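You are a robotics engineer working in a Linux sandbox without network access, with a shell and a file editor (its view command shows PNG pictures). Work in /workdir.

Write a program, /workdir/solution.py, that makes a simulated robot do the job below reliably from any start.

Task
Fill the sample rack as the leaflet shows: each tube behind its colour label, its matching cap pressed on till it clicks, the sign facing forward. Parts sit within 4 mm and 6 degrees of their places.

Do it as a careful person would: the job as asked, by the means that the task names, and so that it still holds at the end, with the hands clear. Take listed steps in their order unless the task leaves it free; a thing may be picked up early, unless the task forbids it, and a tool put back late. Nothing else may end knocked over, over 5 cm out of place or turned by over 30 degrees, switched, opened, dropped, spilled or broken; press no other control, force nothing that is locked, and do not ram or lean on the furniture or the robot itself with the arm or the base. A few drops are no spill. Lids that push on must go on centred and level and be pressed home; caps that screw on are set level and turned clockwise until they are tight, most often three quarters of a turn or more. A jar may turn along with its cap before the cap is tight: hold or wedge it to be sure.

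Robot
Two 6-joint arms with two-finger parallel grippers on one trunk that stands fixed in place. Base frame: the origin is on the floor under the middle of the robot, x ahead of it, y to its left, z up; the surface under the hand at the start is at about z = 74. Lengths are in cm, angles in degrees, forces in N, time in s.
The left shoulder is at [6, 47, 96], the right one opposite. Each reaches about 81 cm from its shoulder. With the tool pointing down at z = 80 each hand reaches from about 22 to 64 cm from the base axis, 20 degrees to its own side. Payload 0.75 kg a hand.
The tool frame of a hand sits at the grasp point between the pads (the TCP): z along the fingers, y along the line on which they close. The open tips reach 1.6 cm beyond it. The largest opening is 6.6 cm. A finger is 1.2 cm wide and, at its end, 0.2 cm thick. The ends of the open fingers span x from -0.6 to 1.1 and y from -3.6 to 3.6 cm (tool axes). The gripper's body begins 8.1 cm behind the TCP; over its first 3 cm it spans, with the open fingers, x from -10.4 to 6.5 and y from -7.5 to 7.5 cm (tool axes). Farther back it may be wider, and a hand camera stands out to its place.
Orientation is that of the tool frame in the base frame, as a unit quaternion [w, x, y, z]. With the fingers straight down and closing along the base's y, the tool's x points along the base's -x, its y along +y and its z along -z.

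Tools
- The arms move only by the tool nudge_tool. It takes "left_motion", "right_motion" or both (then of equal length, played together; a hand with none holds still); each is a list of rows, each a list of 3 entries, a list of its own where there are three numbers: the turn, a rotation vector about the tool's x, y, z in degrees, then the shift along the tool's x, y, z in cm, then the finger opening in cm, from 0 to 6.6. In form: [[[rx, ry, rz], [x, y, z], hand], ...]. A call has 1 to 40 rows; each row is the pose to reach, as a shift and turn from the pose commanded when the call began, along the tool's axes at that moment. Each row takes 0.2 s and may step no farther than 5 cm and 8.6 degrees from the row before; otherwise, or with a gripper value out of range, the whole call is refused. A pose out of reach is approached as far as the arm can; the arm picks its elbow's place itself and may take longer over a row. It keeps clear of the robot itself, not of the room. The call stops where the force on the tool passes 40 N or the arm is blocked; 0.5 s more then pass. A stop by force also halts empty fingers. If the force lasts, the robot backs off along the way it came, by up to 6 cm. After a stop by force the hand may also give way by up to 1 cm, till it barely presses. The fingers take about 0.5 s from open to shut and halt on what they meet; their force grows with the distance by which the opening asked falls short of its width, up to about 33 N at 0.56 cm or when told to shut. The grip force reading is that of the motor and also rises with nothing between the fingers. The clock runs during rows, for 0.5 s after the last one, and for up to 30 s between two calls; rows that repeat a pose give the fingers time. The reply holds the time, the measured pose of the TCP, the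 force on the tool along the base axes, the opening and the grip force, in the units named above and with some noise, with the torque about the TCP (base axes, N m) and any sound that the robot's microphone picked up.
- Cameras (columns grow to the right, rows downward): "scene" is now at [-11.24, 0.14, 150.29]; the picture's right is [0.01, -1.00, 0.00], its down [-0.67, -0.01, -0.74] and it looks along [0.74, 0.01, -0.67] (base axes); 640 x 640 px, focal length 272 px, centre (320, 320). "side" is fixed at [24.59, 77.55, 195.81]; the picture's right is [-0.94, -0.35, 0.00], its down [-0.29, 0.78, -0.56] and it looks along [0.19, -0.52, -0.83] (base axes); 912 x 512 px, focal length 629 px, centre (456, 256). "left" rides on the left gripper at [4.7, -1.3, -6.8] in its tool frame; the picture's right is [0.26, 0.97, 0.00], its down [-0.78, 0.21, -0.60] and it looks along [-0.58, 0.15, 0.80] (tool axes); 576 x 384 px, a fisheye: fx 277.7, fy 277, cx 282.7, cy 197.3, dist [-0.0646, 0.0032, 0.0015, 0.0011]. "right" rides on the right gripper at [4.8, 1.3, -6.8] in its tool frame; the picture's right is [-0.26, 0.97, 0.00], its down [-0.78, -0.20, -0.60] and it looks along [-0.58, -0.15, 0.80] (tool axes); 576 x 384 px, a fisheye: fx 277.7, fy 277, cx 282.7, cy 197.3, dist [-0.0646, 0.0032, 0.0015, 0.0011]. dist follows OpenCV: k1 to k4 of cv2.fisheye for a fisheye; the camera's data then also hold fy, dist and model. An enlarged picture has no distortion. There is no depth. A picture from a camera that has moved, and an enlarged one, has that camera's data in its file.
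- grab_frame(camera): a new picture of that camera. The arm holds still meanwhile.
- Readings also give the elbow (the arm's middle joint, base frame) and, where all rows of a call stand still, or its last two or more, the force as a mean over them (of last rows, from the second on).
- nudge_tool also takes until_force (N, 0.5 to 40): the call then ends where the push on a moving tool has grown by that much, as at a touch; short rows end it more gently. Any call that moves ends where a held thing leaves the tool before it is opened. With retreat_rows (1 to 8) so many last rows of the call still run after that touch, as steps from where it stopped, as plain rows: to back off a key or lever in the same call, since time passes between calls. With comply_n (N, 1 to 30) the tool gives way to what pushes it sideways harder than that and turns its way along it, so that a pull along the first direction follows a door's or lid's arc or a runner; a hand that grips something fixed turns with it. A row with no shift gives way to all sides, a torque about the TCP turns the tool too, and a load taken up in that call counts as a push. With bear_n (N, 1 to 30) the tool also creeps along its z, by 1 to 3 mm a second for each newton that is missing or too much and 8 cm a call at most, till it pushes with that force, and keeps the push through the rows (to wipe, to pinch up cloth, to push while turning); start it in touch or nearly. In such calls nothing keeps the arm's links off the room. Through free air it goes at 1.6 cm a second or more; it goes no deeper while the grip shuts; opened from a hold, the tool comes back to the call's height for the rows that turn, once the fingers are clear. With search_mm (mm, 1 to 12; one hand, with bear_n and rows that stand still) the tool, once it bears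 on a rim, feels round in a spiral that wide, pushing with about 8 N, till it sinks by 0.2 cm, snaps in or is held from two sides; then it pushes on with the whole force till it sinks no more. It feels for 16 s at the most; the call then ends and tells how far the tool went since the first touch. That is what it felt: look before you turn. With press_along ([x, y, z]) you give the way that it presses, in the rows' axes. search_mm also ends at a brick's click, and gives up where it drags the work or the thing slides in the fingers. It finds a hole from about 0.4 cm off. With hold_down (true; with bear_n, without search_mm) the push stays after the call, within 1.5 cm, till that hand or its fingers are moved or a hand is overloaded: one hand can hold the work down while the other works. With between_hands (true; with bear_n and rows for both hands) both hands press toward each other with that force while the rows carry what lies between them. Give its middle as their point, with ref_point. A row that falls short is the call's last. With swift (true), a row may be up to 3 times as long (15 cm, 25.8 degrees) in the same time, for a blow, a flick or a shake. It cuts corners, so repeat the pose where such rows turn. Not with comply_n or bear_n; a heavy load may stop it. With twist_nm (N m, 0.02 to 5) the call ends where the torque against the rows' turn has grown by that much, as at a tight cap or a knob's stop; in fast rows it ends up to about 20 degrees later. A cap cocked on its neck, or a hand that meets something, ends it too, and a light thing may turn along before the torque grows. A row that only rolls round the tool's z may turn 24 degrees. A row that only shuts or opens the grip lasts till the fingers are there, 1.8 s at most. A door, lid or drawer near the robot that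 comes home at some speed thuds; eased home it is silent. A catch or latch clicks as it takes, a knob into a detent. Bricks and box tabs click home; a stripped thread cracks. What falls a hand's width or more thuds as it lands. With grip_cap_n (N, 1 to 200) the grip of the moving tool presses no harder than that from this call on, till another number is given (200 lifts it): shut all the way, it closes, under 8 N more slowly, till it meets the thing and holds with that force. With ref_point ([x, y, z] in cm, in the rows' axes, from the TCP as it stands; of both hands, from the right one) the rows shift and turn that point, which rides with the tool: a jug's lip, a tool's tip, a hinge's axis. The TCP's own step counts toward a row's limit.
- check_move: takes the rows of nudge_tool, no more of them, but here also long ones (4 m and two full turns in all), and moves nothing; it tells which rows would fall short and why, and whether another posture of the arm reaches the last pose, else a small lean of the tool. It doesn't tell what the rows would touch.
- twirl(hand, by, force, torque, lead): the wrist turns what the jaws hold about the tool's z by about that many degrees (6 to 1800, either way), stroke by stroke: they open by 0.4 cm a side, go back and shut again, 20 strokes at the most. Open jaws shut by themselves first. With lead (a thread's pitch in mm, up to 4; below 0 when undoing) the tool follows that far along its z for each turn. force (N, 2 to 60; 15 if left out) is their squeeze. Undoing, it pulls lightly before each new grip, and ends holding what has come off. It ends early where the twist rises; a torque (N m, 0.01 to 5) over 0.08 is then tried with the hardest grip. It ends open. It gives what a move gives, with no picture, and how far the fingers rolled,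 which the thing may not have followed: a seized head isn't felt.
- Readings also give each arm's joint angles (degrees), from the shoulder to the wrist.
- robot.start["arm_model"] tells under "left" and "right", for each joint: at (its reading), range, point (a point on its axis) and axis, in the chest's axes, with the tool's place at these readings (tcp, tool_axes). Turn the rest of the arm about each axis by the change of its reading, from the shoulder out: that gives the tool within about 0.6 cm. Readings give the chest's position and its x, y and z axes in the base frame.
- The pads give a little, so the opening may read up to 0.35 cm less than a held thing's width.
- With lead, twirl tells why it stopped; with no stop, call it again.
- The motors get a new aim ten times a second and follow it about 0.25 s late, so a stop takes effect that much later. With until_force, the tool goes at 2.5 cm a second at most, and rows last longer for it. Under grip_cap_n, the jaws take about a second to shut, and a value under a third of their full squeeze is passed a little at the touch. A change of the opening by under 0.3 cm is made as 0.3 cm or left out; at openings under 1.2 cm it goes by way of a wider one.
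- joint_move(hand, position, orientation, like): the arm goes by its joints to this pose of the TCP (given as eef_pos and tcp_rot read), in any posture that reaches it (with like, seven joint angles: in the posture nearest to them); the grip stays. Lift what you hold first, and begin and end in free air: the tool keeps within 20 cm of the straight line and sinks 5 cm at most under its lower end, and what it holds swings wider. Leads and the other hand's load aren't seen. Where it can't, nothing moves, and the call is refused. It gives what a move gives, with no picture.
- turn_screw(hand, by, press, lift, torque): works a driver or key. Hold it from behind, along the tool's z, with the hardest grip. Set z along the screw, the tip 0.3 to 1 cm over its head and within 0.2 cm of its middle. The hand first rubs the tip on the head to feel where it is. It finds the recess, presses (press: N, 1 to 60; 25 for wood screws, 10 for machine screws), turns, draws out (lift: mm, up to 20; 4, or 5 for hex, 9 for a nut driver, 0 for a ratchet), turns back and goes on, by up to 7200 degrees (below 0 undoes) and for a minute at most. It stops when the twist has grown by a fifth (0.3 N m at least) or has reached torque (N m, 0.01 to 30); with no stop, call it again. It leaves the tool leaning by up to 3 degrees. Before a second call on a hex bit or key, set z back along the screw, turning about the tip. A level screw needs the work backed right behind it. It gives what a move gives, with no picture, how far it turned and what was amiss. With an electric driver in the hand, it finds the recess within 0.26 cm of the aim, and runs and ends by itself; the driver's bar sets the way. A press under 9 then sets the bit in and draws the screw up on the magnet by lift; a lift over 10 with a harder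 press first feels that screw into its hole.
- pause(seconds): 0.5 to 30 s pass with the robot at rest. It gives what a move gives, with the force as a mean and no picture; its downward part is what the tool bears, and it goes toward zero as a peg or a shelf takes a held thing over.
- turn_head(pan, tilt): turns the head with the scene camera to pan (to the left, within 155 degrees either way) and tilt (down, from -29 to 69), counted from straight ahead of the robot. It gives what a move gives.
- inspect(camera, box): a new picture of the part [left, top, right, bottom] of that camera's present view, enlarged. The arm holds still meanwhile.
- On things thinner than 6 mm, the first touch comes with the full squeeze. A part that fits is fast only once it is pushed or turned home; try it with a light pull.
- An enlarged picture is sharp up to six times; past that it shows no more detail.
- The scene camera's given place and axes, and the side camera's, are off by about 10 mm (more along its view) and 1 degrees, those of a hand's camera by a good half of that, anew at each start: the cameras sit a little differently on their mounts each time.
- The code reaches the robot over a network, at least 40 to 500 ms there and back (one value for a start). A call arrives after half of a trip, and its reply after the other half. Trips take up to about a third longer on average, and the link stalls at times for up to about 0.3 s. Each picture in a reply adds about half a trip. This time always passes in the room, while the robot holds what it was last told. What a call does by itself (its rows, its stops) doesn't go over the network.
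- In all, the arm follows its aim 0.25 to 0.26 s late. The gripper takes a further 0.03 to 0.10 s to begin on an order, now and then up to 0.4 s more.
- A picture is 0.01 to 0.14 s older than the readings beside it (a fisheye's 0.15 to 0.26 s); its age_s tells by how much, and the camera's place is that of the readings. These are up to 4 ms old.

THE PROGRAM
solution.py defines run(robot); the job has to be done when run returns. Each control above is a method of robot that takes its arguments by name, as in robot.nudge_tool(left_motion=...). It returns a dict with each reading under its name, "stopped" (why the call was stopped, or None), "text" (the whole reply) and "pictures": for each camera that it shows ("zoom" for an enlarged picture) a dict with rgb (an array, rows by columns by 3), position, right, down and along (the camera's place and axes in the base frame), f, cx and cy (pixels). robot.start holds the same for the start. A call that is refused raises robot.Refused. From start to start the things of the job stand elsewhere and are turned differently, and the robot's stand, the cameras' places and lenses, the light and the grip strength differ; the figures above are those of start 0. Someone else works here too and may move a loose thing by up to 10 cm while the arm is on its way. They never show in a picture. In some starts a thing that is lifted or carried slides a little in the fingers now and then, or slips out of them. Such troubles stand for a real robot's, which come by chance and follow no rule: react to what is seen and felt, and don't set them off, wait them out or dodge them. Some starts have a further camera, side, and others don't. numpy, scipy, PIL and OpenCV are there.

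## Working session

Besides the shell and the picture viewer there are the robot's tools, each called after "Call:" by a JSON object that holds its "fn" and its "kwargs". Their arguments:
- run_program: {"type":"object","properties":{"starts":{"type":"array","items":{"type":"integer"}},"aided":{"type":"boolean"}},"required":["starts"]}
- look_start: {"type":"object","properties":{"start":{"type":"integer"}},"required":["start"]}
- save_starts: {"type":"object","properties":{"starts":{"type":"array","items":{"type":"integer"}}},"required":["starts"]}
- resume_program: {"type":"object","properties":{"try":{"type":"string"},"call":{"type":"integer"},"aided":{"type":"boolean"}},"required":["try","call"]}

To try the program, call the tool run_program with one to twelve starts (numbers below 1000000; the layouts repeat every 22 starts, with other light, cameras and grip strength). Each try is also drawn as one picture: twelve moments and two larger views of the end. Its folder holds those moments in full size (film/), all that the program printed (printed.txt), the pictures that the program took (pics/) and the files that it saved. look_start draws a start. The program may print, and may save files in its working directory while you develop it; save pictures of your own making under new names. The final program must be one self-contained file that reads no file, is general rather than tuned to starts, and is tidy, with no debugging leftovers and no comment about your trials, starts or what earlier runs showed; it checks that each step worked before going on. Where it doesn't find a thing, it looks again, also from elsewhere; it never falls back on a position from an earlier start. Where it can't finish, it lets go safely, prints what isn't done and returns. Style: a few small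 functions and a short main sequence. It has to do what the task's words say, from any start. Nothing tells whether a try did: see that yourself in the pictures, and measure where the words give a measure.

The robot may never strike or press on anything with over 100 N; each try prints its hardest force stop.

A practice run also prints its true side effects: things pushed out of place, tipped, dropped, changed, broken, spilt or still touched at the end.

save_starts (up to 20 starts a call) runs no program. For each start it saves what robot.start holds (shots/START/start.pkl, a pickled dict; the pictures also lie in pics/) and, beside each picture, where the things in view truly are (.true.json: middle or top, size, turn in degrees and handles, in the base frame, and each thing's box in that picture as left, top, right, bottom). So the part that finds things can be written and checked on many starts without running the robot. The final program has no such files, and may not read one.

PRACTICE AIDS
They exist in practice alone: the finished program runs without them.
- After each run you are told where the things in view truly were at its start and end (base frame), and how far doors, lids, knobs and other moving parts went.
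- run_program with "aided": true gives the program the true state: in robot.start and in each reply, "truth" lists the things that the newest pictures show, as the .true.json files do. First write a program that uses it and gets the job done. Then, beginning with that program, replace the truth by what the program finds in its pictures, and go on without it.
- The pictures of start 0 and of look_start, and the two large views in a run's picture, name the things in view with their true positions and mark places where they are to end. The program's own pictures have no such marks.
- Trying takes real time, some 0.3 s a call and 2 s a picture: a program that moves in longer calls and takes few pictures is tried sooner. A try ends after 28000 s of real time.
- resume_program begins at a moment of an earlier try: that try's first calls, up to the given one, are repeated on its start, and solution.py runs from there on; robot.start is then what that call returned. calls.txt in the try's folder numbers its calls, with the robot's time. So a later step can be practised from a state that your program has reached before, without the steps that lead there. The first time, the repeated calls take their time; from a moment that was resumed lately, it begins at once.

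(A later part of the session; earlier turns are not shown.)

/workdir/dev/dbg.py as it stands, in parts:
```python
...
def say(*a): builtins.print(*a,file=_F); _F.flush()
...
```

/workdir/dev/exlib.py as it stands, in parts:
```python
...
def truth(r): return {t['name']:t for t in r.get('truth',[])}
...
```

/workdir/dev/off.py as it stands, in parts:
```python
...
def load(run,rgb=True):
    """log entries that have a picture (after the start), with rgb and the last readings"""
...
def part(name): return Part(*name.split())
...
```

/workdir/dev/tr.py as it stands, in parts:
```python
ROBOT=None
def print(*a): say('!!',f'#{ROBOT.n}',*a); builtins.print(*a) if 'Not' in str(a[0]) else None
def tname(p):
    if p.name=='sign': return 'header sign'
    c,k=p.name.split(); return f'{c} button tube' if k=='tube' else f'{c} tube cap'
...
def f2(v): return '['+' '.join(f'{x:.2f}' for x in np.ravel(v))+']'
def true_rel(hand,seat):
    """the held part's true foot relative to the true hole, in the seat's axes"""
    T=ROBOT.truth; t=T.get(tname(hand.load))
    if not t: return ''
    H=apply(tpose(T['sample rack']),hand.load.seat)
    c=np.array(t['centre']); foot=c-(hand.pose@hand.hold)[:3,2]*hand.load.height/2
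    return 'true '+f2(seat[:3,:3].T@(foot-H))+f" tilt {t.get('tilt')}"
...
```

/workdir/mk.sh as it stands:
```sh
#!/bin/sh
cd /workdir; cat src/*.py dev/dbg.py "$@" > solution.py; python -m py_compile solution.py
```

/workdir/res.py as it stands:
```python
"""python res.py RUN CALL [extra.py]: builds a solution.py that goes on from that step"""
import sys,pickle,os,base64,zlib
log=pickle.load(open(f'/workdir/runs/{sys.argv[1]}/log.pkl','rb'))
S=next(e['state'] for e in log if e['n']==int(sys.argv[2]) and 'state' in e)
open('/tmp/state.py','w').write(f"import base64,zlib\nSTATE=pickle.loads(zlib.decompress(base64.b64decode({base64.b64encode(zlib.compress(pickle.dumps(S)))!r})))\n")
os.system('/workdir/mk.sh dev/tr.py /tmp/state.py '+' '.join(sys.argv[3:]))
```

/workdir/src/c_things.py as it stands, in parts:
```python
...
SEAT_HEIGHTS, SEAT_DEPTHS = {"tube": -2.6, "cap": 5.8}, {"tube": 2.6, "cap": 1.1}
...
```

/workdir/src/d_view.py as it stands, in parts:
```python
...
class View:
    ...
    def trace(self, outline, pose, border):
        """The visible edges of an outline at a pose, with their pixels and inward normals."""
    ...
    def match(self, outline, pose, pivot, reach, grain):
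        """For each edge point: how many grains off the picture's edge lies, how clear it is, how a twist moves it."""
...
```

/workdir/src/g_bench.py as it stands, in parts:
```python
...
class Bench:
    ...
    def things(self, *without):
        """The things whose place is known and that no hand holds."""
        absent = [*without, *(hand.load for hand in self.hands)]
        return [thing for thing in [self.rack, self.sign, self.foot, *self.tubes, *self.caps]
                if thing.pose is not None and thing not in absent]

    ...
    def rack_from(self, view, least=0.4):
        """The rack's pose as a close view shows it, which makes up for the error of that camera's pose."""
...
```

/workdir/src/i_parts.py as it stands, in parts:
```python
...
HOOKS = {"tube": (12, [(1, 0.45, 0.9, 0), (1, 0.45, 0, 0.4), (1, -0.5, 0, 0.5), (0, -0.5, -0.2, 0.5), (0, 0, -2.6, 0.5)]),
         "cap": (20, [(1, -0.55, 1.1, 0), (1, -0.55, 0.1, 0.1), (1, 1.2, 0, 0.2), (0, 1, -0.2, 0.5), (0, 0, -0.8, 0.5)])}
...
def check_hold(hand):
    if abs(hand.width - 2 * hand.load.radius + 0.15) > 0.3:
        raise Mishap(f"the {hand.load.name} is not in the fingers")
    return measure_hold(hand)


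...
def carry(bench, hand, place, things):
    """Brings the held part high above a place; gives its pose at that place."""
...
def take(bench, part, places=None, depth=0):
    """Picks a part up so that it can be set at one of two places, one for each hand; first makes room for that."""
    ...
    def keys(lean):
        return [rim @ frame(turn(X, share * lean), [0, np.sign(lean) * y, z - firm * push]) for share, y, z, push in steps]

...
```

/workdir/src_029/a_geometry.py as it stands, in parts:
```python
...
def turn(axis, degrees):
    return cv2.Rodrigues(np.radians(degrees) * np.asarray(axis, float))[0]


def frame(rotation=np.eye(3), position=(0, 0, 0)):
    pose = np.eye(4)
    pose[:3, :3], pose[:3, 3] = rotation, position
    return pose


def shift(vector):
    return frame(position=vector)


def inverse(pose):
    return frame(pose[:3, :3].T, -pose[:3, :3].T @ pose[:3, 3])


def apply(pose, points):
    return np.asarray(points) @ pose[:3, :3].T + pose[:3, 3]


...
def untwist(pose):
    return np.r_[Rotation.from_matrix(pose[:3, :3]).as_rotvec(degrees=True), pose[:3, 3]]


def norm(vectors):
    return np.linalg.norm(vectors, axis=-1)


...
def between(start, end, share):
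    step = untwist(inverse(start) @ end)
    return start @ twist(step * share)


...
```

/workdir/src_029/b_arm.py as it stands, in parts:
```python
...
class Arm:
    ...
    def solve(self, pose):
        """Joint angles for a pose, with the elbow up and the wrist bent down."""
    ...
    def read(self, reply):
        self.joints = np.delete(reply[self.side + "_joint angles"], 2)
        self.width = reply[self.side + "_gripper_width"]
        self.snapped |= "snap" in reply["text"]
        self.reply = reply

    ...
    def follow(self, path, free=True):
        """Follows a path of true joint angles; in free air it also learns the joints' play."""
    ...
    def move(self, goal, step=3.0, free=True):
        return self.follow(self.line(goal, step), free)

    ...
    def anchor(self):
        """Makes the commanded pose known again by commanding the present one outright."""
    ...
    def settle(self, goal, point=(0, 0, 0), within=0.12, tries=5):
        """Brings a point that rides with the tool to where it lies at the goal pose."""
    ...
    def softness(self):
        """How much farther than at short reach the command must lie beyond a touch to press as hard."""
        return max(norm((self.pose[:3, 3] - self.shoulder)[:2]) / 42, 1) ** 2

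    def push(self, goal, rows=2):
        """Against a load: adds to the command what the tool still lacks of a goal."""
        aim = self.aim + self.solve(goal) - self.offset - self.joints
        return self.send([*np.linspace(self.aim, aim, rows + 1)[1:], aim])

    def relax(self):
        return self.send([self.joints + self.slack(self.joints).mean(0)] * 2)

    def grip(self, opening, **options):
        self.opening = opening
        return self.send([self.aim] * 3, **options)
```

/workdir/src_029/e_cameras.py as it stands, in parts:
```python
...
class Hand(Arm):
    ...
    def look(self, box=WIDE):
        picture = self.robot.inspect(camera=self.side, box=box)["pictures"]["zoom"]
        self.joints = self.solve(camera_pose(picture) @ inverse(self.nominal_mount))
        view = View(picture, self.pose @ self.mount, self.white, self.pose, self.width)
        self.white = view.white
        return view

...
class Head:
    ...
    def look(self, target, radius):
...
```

View /workdir/start0/pics/000_scene.png

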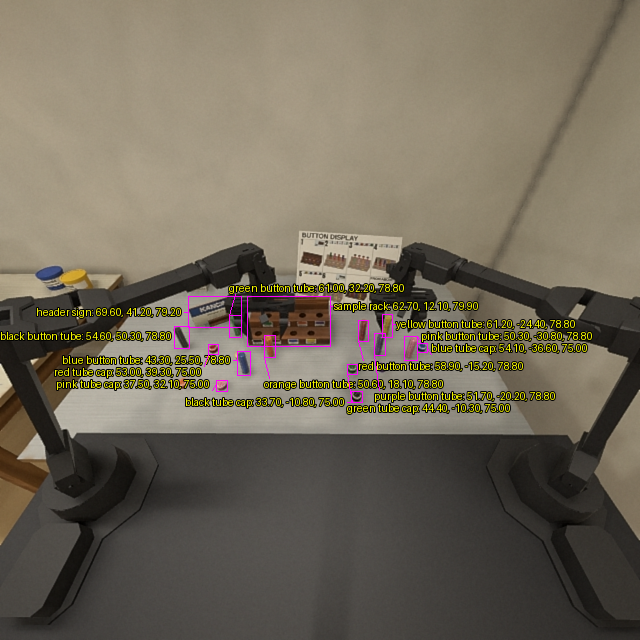

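```bash
cd /workdir && cp -r src src_030 && head -30 runs/030_start40/out.txt | cut -c1-200; echo; grep -n -m12 -A6 'stop' runs/030_start42/out.txt | cut -c1-200 | head -40; cat q16.py; cat dev/layouts.py
```

```text
#2 == wake_up play [0.00 0.00 0.00 0.00] [0.00 0.00 0.00 0.00]
#59 == set_up_rack play [-0.02 0.03 0.00 0.42] [0.33 0.49 -0.47 -0.01]
#62 survey 3 rack [63.51 -11.01] -79.9 true [63.70 -10.80] -79
#64 locate green tube [58.70 10.50] moved [-0.50 0.40] sup 0.92 vs true [0.00 -0.00]
#66 locate green tube [58.70 10.54] moved [-0.00 0.05] sup 0.90 vs true [0.00 0.04]
#74 hold l green tube tilt 19 w 2.55 fit [-2.52 0.03 0.50] sup 0.78 gain 4.6 true-mine [0.11 0.07 -0.07] tilt 1 vs 2
#78 hold l green tube tilt 16 w 2.55 fit [-6.39 0.06 -0.42] sup 0.79 gain 6.2 true-mine [0.05 -0.13 0.84] tilt 3 vs 4
#88 survey 3 rack [63.51 -11.01] -79.9 true [63.70 -10.80] -79
#90 locate orange tube [50.31 -1.64] moved [-0.49 -0.54] sup 0.75 vs true [-0.19 -0.04]
#92 locate orange tube [50.36 -1.64] moved [0.06 0.01] sup 0.87 vs true [-0.14 -0.04]
#100 hold r orange tube tilt 22 w 2.55 fit [1.37 -0.06 -0.15] sup 0.75 gain 0.8 true-mine [0.00 -0.13 -0.09] tilt 1 vs 0
#104 hold r orange tube tilt 22 w 2.55 fit [0.41 -0.14 -0.37] sup 1.00 gain 4.5 true-mine [0.04 -0.39 -0.13] tilt 0 vs 1
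#114 survey 3 rack [63.51 -11.01] -79.9 true [63.70 -10.80] -79
#116 locate red tube [47.06 -21.51] moved [-0.24 -0.11] sup 0.73 vs true [-0.24 -0.01]
#118 locate red tube [47.00 -21.48] moved [-0.06 0.03] sup 1.00 vs true [-0.30 0.02]
#124 hold r red tube tilt 14 w 2.55 fit [-2.86 -0.06 -1.32] sup 0.83 gain 0.8 true-mine [0.15 -0.09 0.07] tilt 1 vs 0
#128 hold r red tube tilt 14 w 2.55 fit [0.82 -0.05 -0.01] sup 0.77 gain 0.0 true-mine [0.37 0.30 -0.14] tilt 2 vs 0
#140 survey 3 rack [63.51 -11.01] -79.9 true [63.70 -10.80] -79
#142 locate blue tube [44.88 5.34] moved [-0.32 0.14] sup 0.73 vs true [-0.12 0.04]
#144 locate blue tube [44.90 5.33] moved [0.02 -0.01] sup 0.85 vs true [-0.10 0.03]
#149 hold l blue tube tilt 14 w 2.55 fit [0.24 0.06 0.05] sup 0.96 gain 0.0 true-mine [0.09 0.09 0.09] tilt 1 vs 0
#153 hold l blue tube tilt 14 w 2.55 fit [-0.03 0.02 0.09] sup 0.88 gain 0.0 true-mine [0.15 0.08 0.02] tilt 1 vs 0
#164 survey 3 rack [63.51 -11.01] -79.9 true [63.70 -10.80] -79
#166 locate red cap [52.65 11.44] moved [0.45 -0.06] sup 1.00 vs true [-0.05 -0.06]
#168 locate red cap [52.58 11.49] moved [-0.07 0.06] sup 1.00 vs true [-0.12 -0.01]
#173 hold l red cap tilt 14 w 3.08 fit [0.00 0.11 0.31] sup 0.96 gain 2.9 true-mine [0.13 0.10 0.03] tilt 0 vs 1
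#177 hold l red cap tilt 14 w 3.08 fit [0.07 0.13 0.29] sup 0.93 gain 2.6 true-mine [0.07 0.08 -0.04] tilt 0 vs 0
#188 survey 3 rack [63.51 -11.01] -79.9 true [63.70 -10.80] -79
#190 locate yellow cap [36.64 4.63] moved [-0.16 0.13] sup 1.00 vs true [-0.06 0.03]
#192 locate yellow cap [36.61 4.63] moved [-0.04 -0.00] sup 1.00 vs true [-0.09 0.03]

exec(open('dev/off.py').read())
run,side,n0,n1=sys.argv[1:5]
log,P=load(run,False); S=[e for e in log if 'state' in e and e['n']<=int(n0)][-1]['state']; b=fake_bench(int(run[9:])%22); h=b.hands[side=='right']; h.offset=S['hands'][side=='right']['offset']
for e in log:
    if int(n0)<=e['n']<=int(n1) and side+'_eef_pos' in e:
        h.read(e); t=next((t for t in e['truth'] if t['name']=='sample rack'),None); b.rack.pose=tpose(t); G=inverse(b.rack.pose)@h.pose; pts=h.points(0); pts=pts[pts[:,2]<-1.6]; d=b.rack.distance(apply(h.pose,pts))
        print(e['n'],h.pose[:3,3],'in rack',G[:3,3],'az %.0f tilt %.0f'%(bearing(G[:3,2]),angle(G[:3,2],-Z)),'room %.1f'%d.min(),pts[d.argmin()],e[side+'_ft_force'],h.joints,(e['stopped'] or '')[:40])
import json,glob,numpy as np
def layout(n):
    d={}
    for f in sorted(glob.glob(f'/workdir/shots/{n}/pics/*.true.json')):
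        for t in json.load(open(f))['things']: d[t['name']]=t
    return d
```

```bash
cd /workdir && tail -40 runs/030_start27/out.txt | cut -c1-220
```

```text
#701 tip [-0.03 0.24 -0.59] [1.2, 0.9, -7.1] w 0.39 [63.6, 15.1, 81.2] -52.0 5  
#708 sign [42.02 33.23 83.00] yaw -90.1 lean 0.1 sup 0.68 [41.6, 33.7, 82.8] -89.0 0
#710 stood [0.34 0.04 0.26] [-1.2, 2.5, 13.2] w 0.39 [41.7, 34.5, 78.7] -89.0 0  
#714 regrip [0.45 0.16 0.11] [-2.5, -0.6, -0.7] w 0.39 [42.2, 34.5, 78.8] -89.0 0  
#719 rack [37.89 -0.40 73.95] yaw -88.9 lean 0.4 sup 0.66
#719 rack [37.97 -0.39 73.98] yaw -89.1 lean 0.3 sup 0.93
#719 sign [44.41 -0.24 94.09] yaw -89.1 lean 0.4 sup 0.76 [44.3, 0.3, 94.4] -88.0 1
#719 signhold [-1.30 -0.00 8.71] lean 24.3
#726 hover [13.97 -5.05 -0.38 0.80 0.29 3.74] true [0.29 -0.96 3.75] 15 -89.0 [37.8, 0.0, 79.9] -88.0 [0.4, -0.4, -6.0]  
#727 in [-0.00 0.06 -0.03 -0.09 -0.05 -0.13] true [0.02 -0.05 0.05] 1 -88.0 [37.8, 0.1, 79.9] -88.0 [-15.8, 14.0, -2.4]  
#728 rack [38.00 -0.40 73.99] yaw -89.1 lean 0.2 sup 0.91
#728 sign [44.15 -0.17 88.75] yaw -88.9 lean 0.4 sup 0.57 [44.1, 0.3, 88.8] -88.0 1
#728 miss [0.00 0.29 0.00 -0.08 0.00 0.01]
#731 rack [37.99 -0.39 73.98] yaw -89.1 lean 0.2 sup 0.91
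#731 sign [44.15 -0.14 87.97] yaw -88.9 lean 1.7 sup 0.29 [43.7, 0.3, 88.8] -88.0 5
!! #731 the sign is not to be seen
Traceback (most recent call last):
  File "solution.py", line 1581, in run
    try: (resumed if STATE else _run)(ROBOT)
         ~~~~~~~~~~~~~~~~~~~~~~~~~~~~^^^^^^^
  File "solution.py", line 1448, in run
    if not fill_rack(bench):
           ~~~~~~~~~^^^^^^^
  File "solution.py", line 1431, in fill_rack
    and (bench.sign.done or insist(bench, place_sign)) and insist(bench, check_all))
                            ~~~~~~^^^^^^^^^^^^^^^^^^^
  File "solution.py", line 1388, in insist
    recover(bench)
    ~~~~~~~^^^^^^^
  File "solution.py", line 1377, in recover
    set_down(bench, hand)
    ~~~~~~~~^^^^^^^^^^^^^
  File "solution.py", line 988, in set_down
    measure_hold(hand)
    ~~~~~~~~~~~~^^^^^^
  File "solution.py", line 932, in measure_hold
    pinch, first = shift(GRIPS[part.kind][0] * Z), hand.pose @ hand.first_hold
                               ^^^^^^^^^
AttributeError: 'Thing' object has no attribute 'kind'
```

```bash
cd /workdir && cat > q19.py <<'E'
exec(open('dev/off.py').read())
import re
for r in sorted(sum([glob.glob(f'runs/{a}_start*') for a in sys.argv[1:]],[])):
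    txt=open(r+'/out.txt').read(); ms=re.findall(r'#(\d+) signhold',txt)
    if not ms: continue
    n=int(re.findall(r'#(\d+) in ',txt)[-1]); log=pickle.load(open(r+'/log.pkl','rb')); out=[]
    side=None
    for e in log:
        if n<=e['n']<=n+7 and 'left_eef_pos' in e:
            side=side or ('left' if e['left_gripper_width']<.6 and e['left_gripper_width']>.2 else 'right')
            T={t['name']:t for t in e.get('truth',[])}; t=T.get('header sign'); k=T.get('sample rack')
            if e['n']==n: p0=np.array(e[side+'_eef_pos']); f0=e[side+'_ft_force']
            out.append(f"{(np.array(e[side+'_eef_pos'])-p0)[[0,2]].round(2)} w{e[side+'_gripper_width']} t{t and t.get('tilt')}")
    print(r[5:],side[0],f0,*out[:4],'|',[l.split('sup')[1].strip() for l in txt.split('\n') if ' sign [' in l][-1])
E
python q19.py 030 029 028 027 022
```

```text
022_start16 l [-8.3, 6.9, -1.5] [0. 0.] w0.37 t1 [-0.01  0.  ] w0.37 t1 [0.   0.01] w2.99 t0 [-0.12  4.91] w2.99 t0 | 0.80 [43.8, -0.3, 88.7] -89.0 0
029_start23 l [-14.1, 13.4, -2.9] [0. 0.] w0.38 t1 [ 0.02 -0.07] w0.38 t1 [-0.01 -0.05] w2.97 t0 [-0.12  5.08] w2.97 t0 | 0.80 [42.5, -0.9, 88.7] -94.0 0
029_start24 l [-11.7, 10.9, -2.6] [0. 0.] w0.39 t1 [-0.08  0.04] w0.39 t1 [-0.1   0.04] w2.99 t0 [-0.05  4.88] w2.99 t0 | 0.73 [40.7, -1.3, 88.7] -93.0 0
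029_start25 l [-11.1, 11.6, -2.1] [0. 0.] w0.39 t0 [-0.01  0.02] w0.39 t0 [-0.02  0.04] w3.0 t0 [-0.03  5.23] w3.0 t0 | 0.63 [41.7, -0.9, 88.7] -88.0 0
029_start26 l [-13.1, 13.7, -2.4] [0. 0.] w0.4 t1 [-0.02  0.05] w0.4 t1 [0.02 0.06] w2.98 t0 [-0.01  4.87] w2.98 t0 | 0.50 [43.5, -2.7, 88.7] -93.0 0
029_start28 l [-12.8, 11.5, -1.8] [0. 0.] w0.4 t1 [ 0.04 -0.2 ] w0.4 t1 [ 0.04 -0.32] w3.0 t0 [0.14 4.71] w3.0 t0 | 0.76 [43.1, -2.3, 88.7] -90.0 0
029_start30 l [-12.7, 13.3, -2.5] [0. 0.] w0.41 t1 [0.01 0.04] w0.41 t1 [-0.03  0.05] w3.03 t0 [-0.08  4.97] w3.03 t0 | 0.77 [42.2, -0.4, 88.7] -90.0 0
029_start31 l [-13.3, 13.5, -2.7] [0. 0.] w0.4 t0 [-0.01  0.01] w0.4 t0 [0.04 0.02] w2.98 t0 [0.02 4.53] w2.98 t0 | 0.80 [41.6, -1.6, 88.7] -90.0 0
030_start27 l [-15.8, 14.0, -2.4] [0. 0.] w0.39 t1 [-0.04  0.01] w0.39 t1 [-0.02  0.03] w3.0 t5 [-0.04  0.06] w3.0 t5 | 0.29 [43.7, 0.3, 88.8] -88.0 5
030_start33 l [-13.5, 12.2, -2.0] [0. 0.] w0.39 t1 [0. 0.] w0.39 t1 [0.01 0.01] w2.99 t0 [-0.06  4.63] w2.99 t0 | 0.78 [42.9, -0.6, 88.7] -85.0 0
030_start35 l [-11.9, 12.9, -2.8] [0. 0.] w0.4 t0 [-0.01 -0.03] w0.4 t0 [0. 0.] w2.98 t0 [-0.01  4.68] w2.98 t0 | 0.84 [43.1, -1.0, 88.7] -89.0 0
030_start38 l [-12.4, 14.5, -1.9] [0. 0.] w0.37 t0 [-0.01  0.01] w0.37 t0 [ 0.03 -0.03] w2.99 t0 [-0.06  5.3 ] w2.99 t0 | 0.83 [41.5, -2.4, 88.7] -89.0 0
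030_start39 l [-11.1, 11.7, -0.8] [0. 0.] w0.4 t1 [-0.01 -0.01] w0.4 t1 [-0.03 -0.01] w3.01 t0 [-0.04  5.07] w3.01 t0 | 0.84 [40.7, -1.3, 88.7] -89.0 0
030_start40 l [-14.1, 13.2, -3.6] [0. 0.] w0.38 t0 [0.03 0.01] w0.38 t0 [0.16 0.02] w3.0 t0 [0.   4.73] w3.0 t0 | 0.57 [42.5, -1.3, 88.7] -91.0 0
030_start41 l [-12.0, 13.5, -2.0] [0. 0.] w0.4 t1 [0.02 0.05] w0.4 t1 [0.   0.04] w3.0 t0 [-0.02  4.59] w3.0 t0 | 0.59 [41.3, -1.9, 88.7] -91.0 0
030_start43 l [-12.9, 11.8, -3.1] [0. 0.] w0.38 t1 [-0.01 -0.04] w0.38 t1 [ 0.04 -0.06] w2.99 t0 [0.19 4.87] w2.99 t0 | 0.82 [42.6, -0.6, 88.7] -89.0 0
```

```bash
cd /workdir && n=$(grep -n '== add_part orange tube' runs/030_start34/out.txt | head -1 | cut -d: -f1); sed -n "$n,+42p" runs/030_start34/out.txt | cut -c1-200; cat ins.py | head -30
```

```text
#301 == add_part orange tube play [0.38 0.07 -0.18 -0.04] [0.35 0.30 -0.40 0.17]
#304 survey 3 rack [35.13 -1.23] -88.9 true [35.30 -1.60] -90
#306 locate orange tube [35.53 43.51] moved [0.13 -0.19] sup 1.00 vs true [-0.97 0.41]
#308 locate orange tube [35.53 43.57] moved [0.00 0.06] sup 1.00 vs true [-0.97 0.47]
#312 hold l orange tube tilt 14 w 2.55 fit [-0.66 -0.06 0.14] sup 0.98 gain 0.0 true-mine [0.99 0.26 0.12] tilt 1 vs 0
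#315 hold l orange tube tilt 14 w 2.55 fit [-0.35 -0.05 0.13] sup 0.94 gain 0.0 true-mine [0.27 -0.12 0.09] tilt 1 vs 0
#315 rack [35.16 -1.40 74.00] yaw -88.8 lean 0.4 sup 0.93
#317 hold l orange tube tilt 14 w 2.55 fit [-0.28 -0.08 0.15] sup 0.83 gain 0.0 true-mine [0.29 -0.17 0.13] tilt 1 vs 1
#317 rack [35.00 -1.25 73.94] yaw -88.8 lean 0.2 sup 0.89
#323 hover [0.00 -0.49 3.42] lean 7 true [-0.05 -0.54 3.49] tilt 8 [2.5, -4.7, -4.9]  
#324 in [1.48 -0.03 2.09] lean 4 true [0.89 -0.03 2.36] tilt 11 [11.5, -13.6, 22.1]  
#328 hold l orange tube tilt 14 w 2.55 fit [5.00 -0.00 0.28] sup 0.90 gain 3.2 true-mine [0.16 -0.15 0.18] tilt 6 vs 0
#328 rack [35.07 -1.25 74.00] yaw -88.8 lean 0.3 sup 0.93
#330 hold l orange tube tilt 14 w 2.55 fit [5.09 -0.00 0.30] sup 0.90 gain 3.8 true-mine [0.19 -0.17 0.27] tilt 7 vs 1
#330 rack [34.97 -1.19 73.82] yaw -88.9 lean 0.1 sup 0.90
#335 hover [0.01 0.49 3.23] lean 12 true [-0.61 0.45 3.45] tilt 12 [12.1, -28.9, 0.0]  
#336 in [1.85 -0.07 1.92] lean 4 true [1.07 -0.06 2.26] tilt 13 [12.7, -19.3, 24.9]  
#340 hold l orange tube tilt 21 w 2.55 fit [7.37 -0.01 -1.81] sup 0.58 gain 5.6 true-mine [-0.09 -0.11 2.20] tilt 18 vs 8
#340 rack [35.05 -1.27 74.00] yaw -88.8 lean 0.2 sup 0.90
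#342 hold l orange tube tilt 27 w 2.55 fit [12.82 -0.10 0.50] sup 0.79 gain 5.3 true-mine [0.72 -0.20 -0.09] tilt 11 vs 6
#342 rack [34.97 -1.18 73.94] yaw -88.8 lean 0.2 sup 0.90
!! #342 the orange tube has slid in the fingers
#347 hold l orange tube tilt 14 w 2.55 fit [7.21 -0.02 -2.20] sup 0.55 gain 3.4 true-mine [-0.54 -1.23 -0.10] tilt 4 vs 13
#356 == add_part orange tube play [0.15 -0.07 -0.04 0.14] [0.35 0.30 -0.40 0.17]
#363 seated orange tube [0.00 0.00 0.00] sup 0.00 ([37.8, 51.3, 75.4], 90)
#363 survey 4 rack [35.13 -1.23] -88.9 true [35.30 -1.60] -90 orange tube [35.40 50.00 74.00] true [37.8, 51.3, 75.4] tilt 90
#365 locate orange tube [35.25 48.78] moved [-0.15 -1.22] sup 0.27 vs true [-2.55 -2.52]
!! #365 the orange tube is not where it was
#369 == add_part orange tube play [0.13 0.04 0.06 -0.04] [0.35 0.30 -0.40 0.17]
#371 seated orange tube [0.01 0.01 0.01] sup 0.00 ([37.8, 51.3, 75.4], 90)
#372 seated orange tube [0.00 0.00 0.00] sup 0.00 ([37.8, 51.3, 75.4], 90)
#373 seated orange tube [0.00 -0.00 0.00] sup 0.00 ([37.8, 51.3, 75.4], 90)
#376 seated orange tube [0.00 0.00 0.00] sup 0.00 ([37.8, 51.3, 75.4], 90)
#376 survey 4 rack [35.13 -1.23] -88.9 true [35.30 -1.60] -90 orange tube [35.40 50.00 74.00] true [37.8, 51.3, 75.4] tilt 90
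#378 locate orange tube [35.33 48.76] moved [-0.07 -1.24] sup 0.27 vs true [-2.47 -2.54]
!! #378 the orange tube is not where it was
#382 == add_part orange tube play [0.46 -0.25 -0.00 0.22] [0.35 0.30 -0.40 0.17]
#384 seated orange tube [0.00 0.00 0.00] sup 0.00 ([37.8, 51.3, 75.4], 90)
#385 seated orange tube [0.00 0.00 0.00] sup 0.00 ([37.8, 51.3, 75.4], 90)
#386 seated orange tube [-0.00 -0.00 -0.00] sup 0.00 ([37.8, 51.3, 75.4], 90)
#389 seated orange tube [0.00 0.00 0.00] sup 0.00 ([37.8, 51.3, 75.4], 90)
#389 survey 4 rack [35.13 -1.23] -88.9 true [35.30 -1.60] -90 orange tube [35.40 50.00 74.00] true [37.8, 51.3, 75.4] tilt 90
#391 locate orange tube [35.25 48.76] moved [-0.15 -1.24] sup 0.25 vs true [-2.55 -2.54]
import sys,re,glob,collections,numpy as np
rows=[]; fits=[]
for f in sorted(f for r in sys.argv[1:] for f in glob.glob(f'runs/{r}_start*/out.txt')):
    L=open(f).read().split('\n'); name=None
    for i,l in enumerate(L):
        m=re.match(r'#(\d+) hold (\w) (\w+ \w+) tilt (\d+) w \S+ fit \[(.*?)\] sup (\S+) gain (\S+)(?: true-mine \[(.*?)\] tilt (\d+) vs (\d+))?',l)
        if m:
            name=(m[2],m[3],m[4])
            if 'tube' in m[3]: fits.append((f.split('/')[1],m[1],m[3],[float(x) for x in m[5].split()],float(m[6]),float(m[7]),m[8],m[9],m[10]))
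        m=re.match(r'#(\d+) hover \[(\S+) (\S+) (\S+)\] lean (\d+)',l)
        if m:
            n=re.match(r'#\d+ in \[(\S+) (\S+) (\S+)\]',L[i+1])
            if n: rows.append((f.split('/')[1],m[1],name,int(m[5]),[float(x) for x in n.groups()],l,L[i+1]))
C=collections.Counter((r[2][1].split()[1],r[3]>9 if 'tube' in r[2][1] else r[3]>16,r[4][2]<0.65) for r in rows); print(sorted(C.items()))
for r in rows:
    if r[4][2]>0.5 or abs(r[4][0])>0.6 or (r[3]<10 if 'tube' in r[2][1] else r[3]<16): print(r[0],r[2],r[5][:75],'|',r[6][:75])
print(len(fits),'tube holds; large:')
for x in fits:
    if abs(x[3][0])>2.2 or x[5]>3.3: print(*x)
```

```bash
cd /workdir && cat > q20.py <<'E'
exec(open('dev/off.py').read())
import re
rows=[]
for r in sorted(sum([glob.glob(f'runs/{a}_start*') for a in sys.argv[1:]],[])):
    Ls=open(r+'/out.txt').read().split('\n'); log={e['n']:e for e in pickle.load(open(r+'/log.pkl','rb'))}
    for i,l in enumerate(Ls):
        m=re.match(r'#(\d+) hold (\w) (\w+ \w+) tilt (\d+)',l)
        if m: name=(m[2],m[3],int(m[4]))
        m=re.match(r'#(\d+) hover \[(\S+) (\S+) (\S+)\] lean (\d+)',l)
        if m:
            n=re.match(r'#(\d+) in \[(\S+) (\S+) (\S+)\]',Ls[i+1])
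            if n:
                side='left' if name[0]=='l' else 'right'; e=log[int(n[1])]; q=np.delete(e[side+'_joint angles'],2)
                rows.append((q[2],name,int(m[5]),np.array(n.groups()[1:],float),r[5:],m[1],e[side+'_ft_force']))
rows.sort(key=lambda r:r[0])
for kind in('tube','cap'):
    rr=[r for r in rows if kind in r[1][1]]
    for lo,hi in((0,30),(30,36),(36,42),(42,50),(50,60),(60,80),(80,170)):
        s=[r for r in rr if lo<=r[0]<hi]
        if s: A=np.array([r[3] for r in s]); print(kind,lo,hi,len(s),'mean',A.mean(0),'sd',A.std(0),'min',A.min(0),'max',A.max(0),'fail',(A[:,2]>.65).sum())
for r in rows[:14]: print(*r)
E
python q20.py 030 029 028 027 022 021
```

```text
tube 42 50 14 mean [ 0.49 -0.05  0.28] sd [0.49 0.09 0.72] min [ 0.19 -0.22 -0.29] max [1.85 0.08 2.09] fail 2
tube 50 60 7 mean [ 0.26 -0.01 -0.62] sd [0.17 0.1  1.39] min [-0.02 -0.17 -3.  ] max [0.54 0.18 1.05] fail 1
tube 60 80 54 mean [ 0.33 -0.03 -0.17] sd [0.13 0.13 0.74] min [ 0.05 -0.31 -2.57] max [0.66 0.22 0.45] fail 0
tube 80 170 86 mean [ 0.28  0.   -0.21] sd [0.14 0.1  0.76] min [-0.01 -0.18 -2.61] max [0.7  0.23 0.38] fail 0
cap 42 50 18 mean [0.25 0.03 0.85] sd [0.08 0.2  0.5 ] min [ 0.09 -0.46 -0.91] max [0.44 0.38 1.16] fail 16
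cap 50 60 43 mean [0.23 0.02 0.24] sd [0.11 0.13 0.48] min [-0.05 -0.31 -1.01] max [0.51 0.38 1.2 ] fail 8
cap 60 80 83 mean [0.17 0.01 0.15] sd [0.13 0.16 0.55] min [-0.12 -0.44 -1.18] max [0.61 0.49 1.18] fail 14
cap 80 170 46 mean [0.2  0.01 0.11] sd [0.13 0.1  0.41] min [-0.07 -0.24 -1.09] max [0.53 0.24 1.07] fail 4
42.0 ('l', 'orange tube', 21) 7 [0.24 0.08 0.23] 022_start16 318 [-7.6, 16.2, -0.2]
42.4 ('l', 'orange tube', 22) 7 [ 0.27 -0.06  0.17] 030_start33 296 [-11.2, 22.3, 8.9]
45.1 ('l', 'orange tube', 22) 12 [ 0.31 -0.12 -0.02] 030_start35 313 [-6.0, 13.7, 8.4]
45.3 ('r', 'green cap', 22) 12 [0.21 0.38 1.11] 022_start11 439 [9.2, 19.9, 4.8]
46.2 ('r', 'black cap', 22) 12 [0.28 0.01 0.97] 022_start16 742 [3.6, 11.6, -0.4]
46.3 ('l', 'orange tube', 14) 7 [ 0.43 -0.22  0.  ] 029_start31 302 [7.6, -14.6, 16.4]
46.3 ('l', 'orange tube', 14) 8 [0.25 0.01 0.15] 030_start43 327 [-3.9, 6.6, 11.4]
46.5 ('l', 'orange tube', 22) 12 [ 0.26 -0.15 -0.06] 030_start27 291 [-6.6, 11.5, 7.5]
46.7 ('r', 'green cap', 22) 12 [ 0.3  -0.46  1.1 ] 022_start11 681 [8.5, 10.7, 14.0]
46.7 ('l', 'orange tube', 22) 12 [ 0.21 -0.13 -0.05] 030_start39 308 [-8.4, 16.5, 9.0]
46.8 ('r', 'black cap', 22) 12 [ 0.29 -0.    0.87] 022_start16 638 [7.0, 17.8, -0.6]
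46.8 ('r', 'black cap', 22) 12 [ 0.24 -0.1   0.93] 022_start16 662 [5.7, 18.6, 0.6]
46.8 ('r', 'black cap', 22) 12 [ 0.29 -0.11  0.88] 022_start16 718 [6.8, 19.3, -1.0]
46.9 ('r', 'green cap', 22) 12 [0.13 0.16 1.16] 022_start11 555 [6.6, 13.2, 2.6]
```

```bash
cd /workdir && cat > q21.py <<'E'
exec(open('dev/off.py').read())
for run,n0,n1 in (('030_start34',317,337),('029_start31',299,304),('030_start43',325,329)):
    log=pickle.load(open('runs/'+run+'/log.pkl','rb')); print(run,[h['offset'] for h in [e for e in log if 'state' in e][-1]['state']['hands']][0])
    for e in log:
        if n0<=e['n']<=n1 and 'left_eef_pos' in e:
            known=('time_s','left_','right_','chest','head','left joints','right joints','stops so')
            print(e['n'],e['left_eef_pos'],np.delete(e['left_joint angles'],2),e['left_ft_force'],' | '.join(l for l in e['text'].split('\n') if not l.startswith(known))[:150])
E
python q21.py
```

```text
030_start34 [-0.76  0.14 -0.15 -0.27  3.18 -0.97]
318 [36.92, -6.89, 90.83] [59.2 47.2 47.   3.1 67.9 19.2] [13.7, -24.0, 0.4] 
319 [37.02, -6.79, 89.35] [59.2 47.6 49.2  2.7 65.4 19.5] [-11.7, 16.9, -2.4] 
320 [37.12, -6.93, 89.65] [59.2 47.5 48.7  2.6 65.4 19.5] [2.0, -0.6, -6.2] 
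321 [37.08, -6.92, 89.51] [59.3 47.5 49.   2.7 65.3 19.5] [13.6, -21.5, 0.1] 
322 [37.1, -6.95, 89.69] [59.3 47.4 48.9  2.7 65.3 19.5] [-1.2, 2.5, -7.2] 
323 [37.11, -7.03, 89.78] [59.3 47.4 48.8  2.7 65.1 19.5] [2.5, -4.7, -4.9] 
324 [37.48, -7.98, 88.5] [61.7 49.7 47.3 -5.4 63.  23.9] [11.5, -13.6, 22.1] 
325 [36.69, -7.86, 98.92] [62.1 49.4 27.9 -4.1 82.4 21.3] [-3.8, 8.4, -8.2] 
326 [36.53, -7.79, 99.04] [62.1 49.4 27.7 -3.8 82.9 21. ] [-9.0, 15.8, -6.9] 
327 [36.48, -6.6, 98.27] [61.9 51.  25.1 -4.6 88.  21.4] [-12.6, 22.4, -6.7] 
329 [36.96, -7.39, 92.8] [61.8 52.2 33.4 -4.6 78.9 22.3] [3.4, -8.0, 5.3] 
331 [35.65, -8.15, 90.72] [ 66.8  60.   22.8 -16.1  86.4  24.2] [-2.8, 4.7, 1.2] 
332 [35.58, -8.11, 88.9] [ 66.8  59.8  26.7 -16.1  83.5  25.4] [12.9, -29.0, -0.3] 
333 [35.71, -8.38, 90.34] [ 66.9  59.3  25.1 -16.3  84.1  25.4] [-4.8, 12.3, -4.9] 
334 [35.5, -8.1, 88.69] [ 67.   59.7  27.4 -16.4  83.1  25.6] [-5.7, 14.3, -3.0] 
335 [35.69, -8.22, 89.34] [ 66.8  59.5  26.6 -16.3  83.2  25.3] [12.1, -28.9, 0.0] 
336 [37.55, -7.99, 88.37] [61.6 49.3 48.5 -5.2 61.6 23.3] [12.7, -19.3, 24.9] 
337 [36.98, -7.94, 98.48] [61.8 49.7 28.2 -3.9 81.6 20.7] [-13.4, 23.7, -7.2] 
029_start31 [ 0.28  0.17 -0.47 -2.4   1.19  0.19]
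299 [36.68, -6.92, 88.7] [63.4 56.5 32.6 -9.5 80.4 23.1] [13.9, -28.2, 1.3] 
300 [36.75, -7.06, 89.35] [63.4 56.4 31.7 -9.5 80.9 23. ] [7.2, -13.5, -3.3] 
301 [36.67, -6.76, 89.09] [63.3 56.2 32.3 -9.4 81.1 22.9] [12.9, -26.9, 1.0] 
302 [36.91, -7.19, 89.37] [63.3 56.6 31.2 -9.4 80.6 22.9] [-0.8, -1.1, 2.3] 
303 [37.34, -6.77, 85.95] [60.6 52.2 46.3 -2.8 66.4 21.5] [7.6, -14.6, 16.4] 
304 [37.32, -6.82, 86.02] [60.6 52.2 46.3 -2.7 66.3 21.4] [5.5, -10.6, 1.1] 
030_start43 [ 0.78  0.3  -0.24 -0.53 -0.38 -1.42]
325 [38.88, -4.77, 89.58] [56.6 48.  47.5  3.4 69.6 19. ] [-12.7, 17.2, -3.7] 
326 [38.65, -5.04, 89.95] [57.  48.  46.6  3.  70.1 19.6] [-13.4, 19.4, -3.2] 
327 [38.65, -5.4, 89.92] [57.1 48.3 46.4  3.4 69.4 18.9] [-5.1, 6.8, 0.5] 
328 [38.41, -5.55, 86.32] [59.8 51.8 46.3 -4.9 68.1 23.4] [-3.9, 6.6, 11.4] 
329 [38.4, -5.51, 86.37] [59.8 51.8 46.2 -4.8 68.4 23.2] [-9.2, 13.0, -3.2] 
```

```bash
cd /workdir && cat > dev/x_step.py <<'E'
def thread_in(hand, keys, point):
    tool = shift(-point) @ inverse(hand.hold)
    hand.move(shift(1.5 * Z) @ keys[0] @ tool)
    hand.move(keys[0] @ tool, 1)
    hand.settle(keys[0] @ tool, apply(hand.hold, point))
    trace('hover', hand, keys[-1])
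    for start, end in zip(keys, keys[1:]):
        change = untwist(inverse(start) @ end)
        count = int(max(norm(change[:3]) / 2, norm(change[3:]) / 0.25)) + 1
        path = [hand.solve(between(start, end, (i + 1) / count) @ tool) for i in range(count)]
        for k in range(0,count,4):
            hand.follow(path[k:k+4], free=False)
            trace('in', hand, keys[-1]); say('   ',f2(hand.joints+hand.offset-path[k:k+4][-1]),f2(path[k:k+4][-1]))
    raise SystemError
E
python res.py 030_start34 301 dev/x_step.py
```

```text
(no output)
```

Call:
{"fn": "resume_program", "kwargs": {"try": "030_start34", "call": 301, "aided": true}}

```text
start 34: the program ran to its end; ended at 479 s after 26 calls; force stops 0; side effects: bt orange is still touched; picture: runs/031_start34/film.png
truly, at the start (base frame, cm): sample rack middle [58.6, -10.9, 79.9], turned -90.0 degrees; black button tube middle [40.2, 22.6, 78.8], turned -100.0 degrees; red button tube middle [43.1, -24.6, 78.8], turned -67.0 degrees; blue button tube middle [62.1, 12.1, 78.8], turned -111.0 degrees; yellow button tube middle [61.0, -41.5, 78.8], turned -122.0 degrees; green button tube middle [59.8, 20.3, 78.8], turned -96.0 degrees; pink button tube middle [54.1, -52.7, 78.8], turned -63.0 degrees; orange button tube middle [53.4, 9.8, 78.8], turned -111.0 degrees; purple button tube middle [64.3, -32.0, 78.8], turned -56.0 degrees; header sign middle [72.8, 17.9, 79.2], turned -129.0 degrees; black tube cap middle [32.8, -25.1, 75.0], turned 143.0 degrees; red tube cap middle [51.6, 26.5, 75.0], turned -4.0 degrees; blue tube cap middle [33.9, -38.3, 75.0], turned 146.0 degrees; yellow tube cap middle [47.2, 4.5, 75.0], turned -56.0 degrees; green tube cap middle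 [40.6, -30.2, 75.0], turned 57.0 degrees; pink tube cap middle [38.9, 8.5, 75.0], turned -179.0 degrees
truly, at the end (base frame, cm): sample rack middle [35.3, -1.6, 79.9], turned -90.0 degrees; black button tube middle [40.2, 22.6, 78.8], turned -100.0 degrees; red button tube middle [40.6, -49.9, 78.8], turned -88.0 degrees; blue button tube middle [62.1, 12.1, 78.8], turned -111.0 degrees; yellow button tube middle [61.0, -41.5, 78.8], turned -122.0 degrees; green button tube middle [37.2, 6.5, 83.0], turned -77.0 degrees; pink button tube middle [37.2, 0.0, 83.0], turned -28.0 degrees; orange button tube middle [37.4, -6.6, 83.0], turned -117.0 degrees; purple button tube middle [64.3, -32.0, 78.8], turned -56.0 degrees; header sign middle [72.8, 17.9, 79.2], turned -129.0 degrees; black tube cap middle [32.8, -25.1, 75.0], turned 143.0 degrees; red tube cap middle [51.6, 26.5, 75.0], turned -4.0 degrees; blue tube cap middle [33.9, -38.3, 75.0], turned 146.0 degrees; yellow tube cap middle [30.0, 27.7, 75.0], turned -126.0 degrees; green tube cap middle [40.6, -30.2, 75.0], turned 57.0 degrees; pink tube cap middle [49.9, 41.5, 75.0], turned -128.0 degrees
CRASH
```

```bash
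cd /workdir && cut -c1-170 runs/031_start34/out.txt | head -42
```

```text
#0 == add_part orange tube play [0.38 0.07 -0.18 -0.04] [0.35 0.30 -0.40 0.17]
#3 survey 3 rack [35.13 -1.23] -88.9 true [35.30 -1.60] -90
#6 locate orange tube [35.56 43.56] moved [0.16 -0.14] sup 1.00 vs true [-0.94 0.46]
#8 locate orange tube [35.56 43.55] moved [0.00 -0.01] sup 1.00 vs true [-0.94 0.45]
#11 hold l orange tube tilt 14 w 2.55 fit [0.02 -0.11 0.06] sup 1.00 gain 0.0 true-mine [0.83 0.34 0.08] tilt 0 vs 0
#14 hold l orange tube tilt 14 w 2.55 fit [0.43 -0.07 0.02] sup 0.96 gain 0.0 true-mine [0.22 -0.11 -0.00] tilt 1 vs 0
#14 rack [35.09 -1.35 73.68] yaw -88.8 lean 0.3 sup 0.93
#16 hold l orange tube tilt 14 w 2.55 fit [0.73 -0.10 0.05] sup 0.96 gain 0.0 true-mine [0.27 -0.14 0.03] tilt 0 vs 0
#16 rack [34.99 -1.25 73.92] yaw -88.8 lean 0.2 sup 0.92
#19 hover [0.05 -0.49 3.28] lean 7 true [-0.18 -0.53 3.29] tilt 8 [9.2, -16.9, -1.0]  
#20 in [0.02 -0.46 2.52] lean 8 true [-0.24 -0.48 2.59] tilt 8 [7.4, -12.2, 7.7]  
    [-0.10 -0.32 0.73 0.24 -0.70 0.05] [58.54 47.76 49.92 2.39 66.78 18.78]
#21 in [0.39 -0.48 2.44] lean 8 true [-0.03 -0.49 2.49] tilt 9 [10.0, -15.7, 13.0]  
    [-0.10 -0.70 0.05 0.02 -0.44 0.21] [58.54 48.14 50.91 2.42 65.41 18.72]
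#22 in [0.27 -0.31 2.54] lean 8 true [-0.12 -0.40 2.50] tilt 9 [10.3, -23.3, 3.9]  
    [0.43 -1.27 0.64 0.52 -1.11 0.27] [57.61 47.41 52.71 2.71 64.39 17.66]
#23 in [0.32 0.17 2.55] lean 1 true [-0.08 0.14 2.55] tilt 4 [-8.0, 11.0, 4.0]  
    [0.05 -1.23 0.04 0.31 -0.21 0.08] [60.90 50.76 46.32 -5.27 69.89 22.15]
#24 in [0.64 0.11 2.47] lean 2 true [0.19 0.06 2.55] tilt 6 [0.3, -0.1, 14.5]  
    [-0.04 -1.87 -0.28 -0.00 0.03 -0.24] [61.09 51.41 46.93 -5.36 68.65 22.47]
#25 in [1.31 -0.05 2.21] lean 4 true [0.65 -0.07 2.36] tilt 8 [4.4, -4.4, 16.4]  
    [-0.23 -2.38 -0.38 -0.21 -0.78 -0.06] [61.27 52.11 47.44 -5.45 67.46 22.79]
#26 in [0.66 0.03 -0.08] lean 1 true [0.35 -0.01 0.05] tilt 4 [1.5, -0.7, 8.8]  
    [-0.22 -0.75 -0.40 -0.07 -0.31 -0.02] [61.37 52.49 47.65 -5.50 66.89 22.95]
Traceback (most recent call last):
  File "solution.py", line 1581, in run
    try: (resumed if STATE else _run)(ROBOT)
         ~~~~~~~~~~~~~~~~~~~~~~~~~~~~^^^^^^^
  File "solution.py", line 1576, in resumed
    print('Not done' if not fill_rack(b) else 'The rack is filled.')
                            ~~~~~~~~~^^^
  File "solution.py", line 1430, in fill_rack
    return (all(part.done or insist(bench, add_part, part) for part in parts)
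            ~~~^^^^^^^^^^^^^^^^^^^^^^^^^^^^^^^^^^^^^^^^^^^^^^^^^^^^^^^^^^^^^^
  File "solution.py", line 1430, in <genexpr>
    return (all(part.done or insist(bench, add_part, part) for part in parts)
                             ~~~~~~^^^^^^^^^^^^^^^^^^^^^^^
  File "solution.py", line 1390, in insist
    step(bench, *arguments)
    ~~~~^^^^^^^^^^^^^^^^^^^
  File "solution.py", line 1416, in add_part
    place_part(bench, part)
```

```bash
cd /workdir && cat > dev/x_ins.py <<'E'
def path_through(hand, keys, tool):
    path = []
    for start, end in zip(keys, keys[1:]):
        change = untwist(inverse(start) @ end)
        count = int(max(norm(change[:3]) / 2, norm(change[3:]) / 0.25)) + 1
        path += [hand.solve(between(start, end, (i + 1) / count) @ tool) for i in range(count)]
    return path
def depth_of(hand,rim): return rim[2,3]-(hand.pose@hand.hold)[2,3]
def variant(name,hand,rim,lean):
    firm=hand.softness(); steps=HOOKS['tube'][1]
    if name in 'BC': steps=steps[:-1]
    if name=='D': steps=[(1, 0.45, 0.9, 0), (1, 0.45, -.1, 0.2), (1, -0.5, -.1, 0.25), (0, -0.5, -0.3, 0.25),(0,0,-.6,.25)]
    keys=[rim @ frame(turn(X, share * lean), [0, np.sign(lean) * y, z - firm * push]) for share, y, z, push in steps]
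    tool=inverse(hand.hold)
    hand.move(shift(1.5 * Z) @ keys[0] @ tool); hand.move(keys[0] @ tool, 1); hand.settle(keys[0] @ tool, hand.hold[:3,3])
    t=true_rel(hand,rim); hand.follow(path_through(hand,keys,tool),free=False); ds=[depth_of(hand,rim)]
    if name in 'BD':
        for _ in range(6):
            if ds[-1]>2.2 or len(ds)>2 and ds[-1]<ds[-3]+.4: break
            hand.push(rim@shift(-min(ds[-1]+.8,2.8)*Z)@tool,3); ds.append(depth_of(hand,rim))
    if name=='C':
        for x,y in((0,0),(.3,0),(-.3,0),(0,.3),(0,-.3)):
            if ds[-1]>.7: break
            hand.push(rim@shift([x,y,-ds[-1]-.15])@tool,3); ds.append(depth_of(hand,rim))
        if ds[-1]>.7:
            hand.move(rim@shift(-(2.6+.5*firm)*Z)@tool,.25,free=False); ds.append(depth_of(hand,rim))
    return ds,t
def place_part(bench, part):
    place, depth = shift(apply(bench.rack.pose, part.seat)), SEAT_DEPTHS[part.kind]
    hand = take(bench, part, [place] * 2); things = bench.things(bench.tubes[part.layer])
    pose = carry(bench, hand, place, things); hand.move(shift(7 * Z) @ pose @ inverse(hand.hold))
    rim0 = frame(pose[:3, :3], apply(bench.rack_from(check_hold(hand)), part.seat)) @ shift([0, 0, depth])
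    rng=np.random.default_rng(1); home=None
    def reseat():
        hand.relax(); hand.grip(3.4); hand.move(rim0@shift(-2.6*Z)@inverse(hand.first_hold),1); hand.settle(rim0@shift(-2.6*Z)@inverse(hand.first_hold)); hand.grip(0); hand.hold=hand.first_hold
    for trial in range(TRIALS):
        e=np.r_[rng.normal(0,.17,2),0]+[-.1,0,0]
        for name in VARIANTS:
          for lean in LEANS:
            ds,t=variant(name,hand,rim0@shift(e),lean*(1 if trial%2 or abs(lean)>9 else -1)); ok=ds[-1]>1.95
            say('RES',name,lean,'ok' if ok else 'FAIL',f2(e[:2]),t,f2(ds),'|',true_rel(hand,rim0),hand.reply[hand.side+'_ft_force'])
            k=0
            while not ok:
                hand.relax(); hand.move(shift(3*Z)@rim0@inverse(hand.hold),1,free=False); hand.anchor()
                T=ROBOT.truth[tname(part)]; c=rim0[:3,:3].T@(T['centre']-apply(hand.pose@hand.hold,4.75*Z))
                ds,t=variant('B',hand,rim0@shift([-.1-(1.6*c[0]-.3)*(k%2)+rng.normal(0,.15),0,0]),-12 if k%3==2 else 12); ok=ds[-1]>1.95; k+=1; say('   again',t,f2(ds))
                if k>8: raise SystemError
            reseat(); hand.move(shift(3*Z)@rim0@inverse(hand.hold),1,free=False)
            if hand.adrift: hand.anchor()
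        rim0 = frame(pose[:3, :3], apply(bench.rack_from(hand.look()), part.seat)) @ shift([0, 0, depth])
    raise SystemError
E
echo "TRIALS=12; VARIANTS='ABCD'; LEANS=[7,12]" > /tmp/par.py; python res.py 030_start34 301 dev/x_ins.py /tmp/par.py
```

```text
(no output)
```

Call:
{"fn": "resume_program", "kwargs": {"try": "030_start34", "call": 301, "aided": true}}

```text
start 34: the program ran to its end; ended at 1045 s after 385 calls; force stops 0; side effects: bt orange is still touched; picture: runs/032_start34/film.png
truly, at the start (base frame, cm): sample rack middle [58.6, -10.9, 79.9], turned -90.0 degrees; black button tube middle [40.2, 22.6, 78.8], turned -100.0 degrees; red button tube middle [43.1, -24.6, 78.8], turned -67.0 degrees; blue button tube middle [62.1, 12.1, 78.8], turned -111.0 degrees; yellow button tube middle [61.0, -41.5, 78.8], turned -122.0 degrees; green button tube middle [59.8, 20.3, 78.8], turned -96.0 degrees; pink button tube middle [54.1, -52.7, 78.8], turned -63.0 degrees; orange button tube middle [53.4, 9.8, 78.8], turned -111.0 degrees; purple button tube middle [64.3, -32.0, 78.8], turned -56.0 degrees; header sign middle [72.8, 17.9, 79.2], turned -129.0 degrees; black tube cap middle [32.8, -25.1, 75.0], turned 143.0 degrees; red tube cap middle [51.6, 26.5, 75.0], turned -4.0 degrees; blue tube cap middle [33.9, -38.3, 75.0], turned 146.0 degrees; yellow tube cap middle [47.2, 4.5, 75.0], turned -56.0 degrees; green tube cap middle [40.6, -30.2, 75.0], turned 57.0 degrees; pink tube cap middle [38.9, 8.5, 75.0], turned -179.0 degrees
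truly, at the end (base frame, cm): sample rack middle [35.3, -1.7, 79.9], turned -90.0 degrees; black button tube middle [40.2, 22.6, 78.8], turned -100.0 degrees; red button tube middle [40.6, -49.9, 78.8], turned -88.0 degrees; blue button tube middle [62.1, 12.1, 78.8], turned -111.0 degrees; yellow button tube middle [61.0, -41.5, 78.8], turned -122.0 degrees; green button tube middle [37.2, 6.5, 83.0], turned -77.0 degrees; pink button tube middle [37.2, 0.0, 83.0], turned -28.0 degrees; orange button tube middle [37.2, -6.8, 83.0], turned -123.0 degrees; purple button tube middle [64.3, -32.0, 78.8], turned -56.0 degrees; header sign middle [72.8, 17.9, 79.2], turned -129.0 degrees; black tube cap middle [32.8, -25.1, 75.0], turned 143.0 degrees; red tube cap middle [51.6, 26.5, 75.0], turned -4.0 degrees; blue tube cap middle [33.9, -38.3, 75.0], turned 146.0 degrees; yellow tube cap middle [30.0, 27.7, 75.0], turned -126.0 degrees; green tube cap middle [40.6, -30.2, 75.0], turned 57.0 degrees; pink tube cap middle [49.9, 41.5, 75.0], turned -128.0 degrees
CRASH
```

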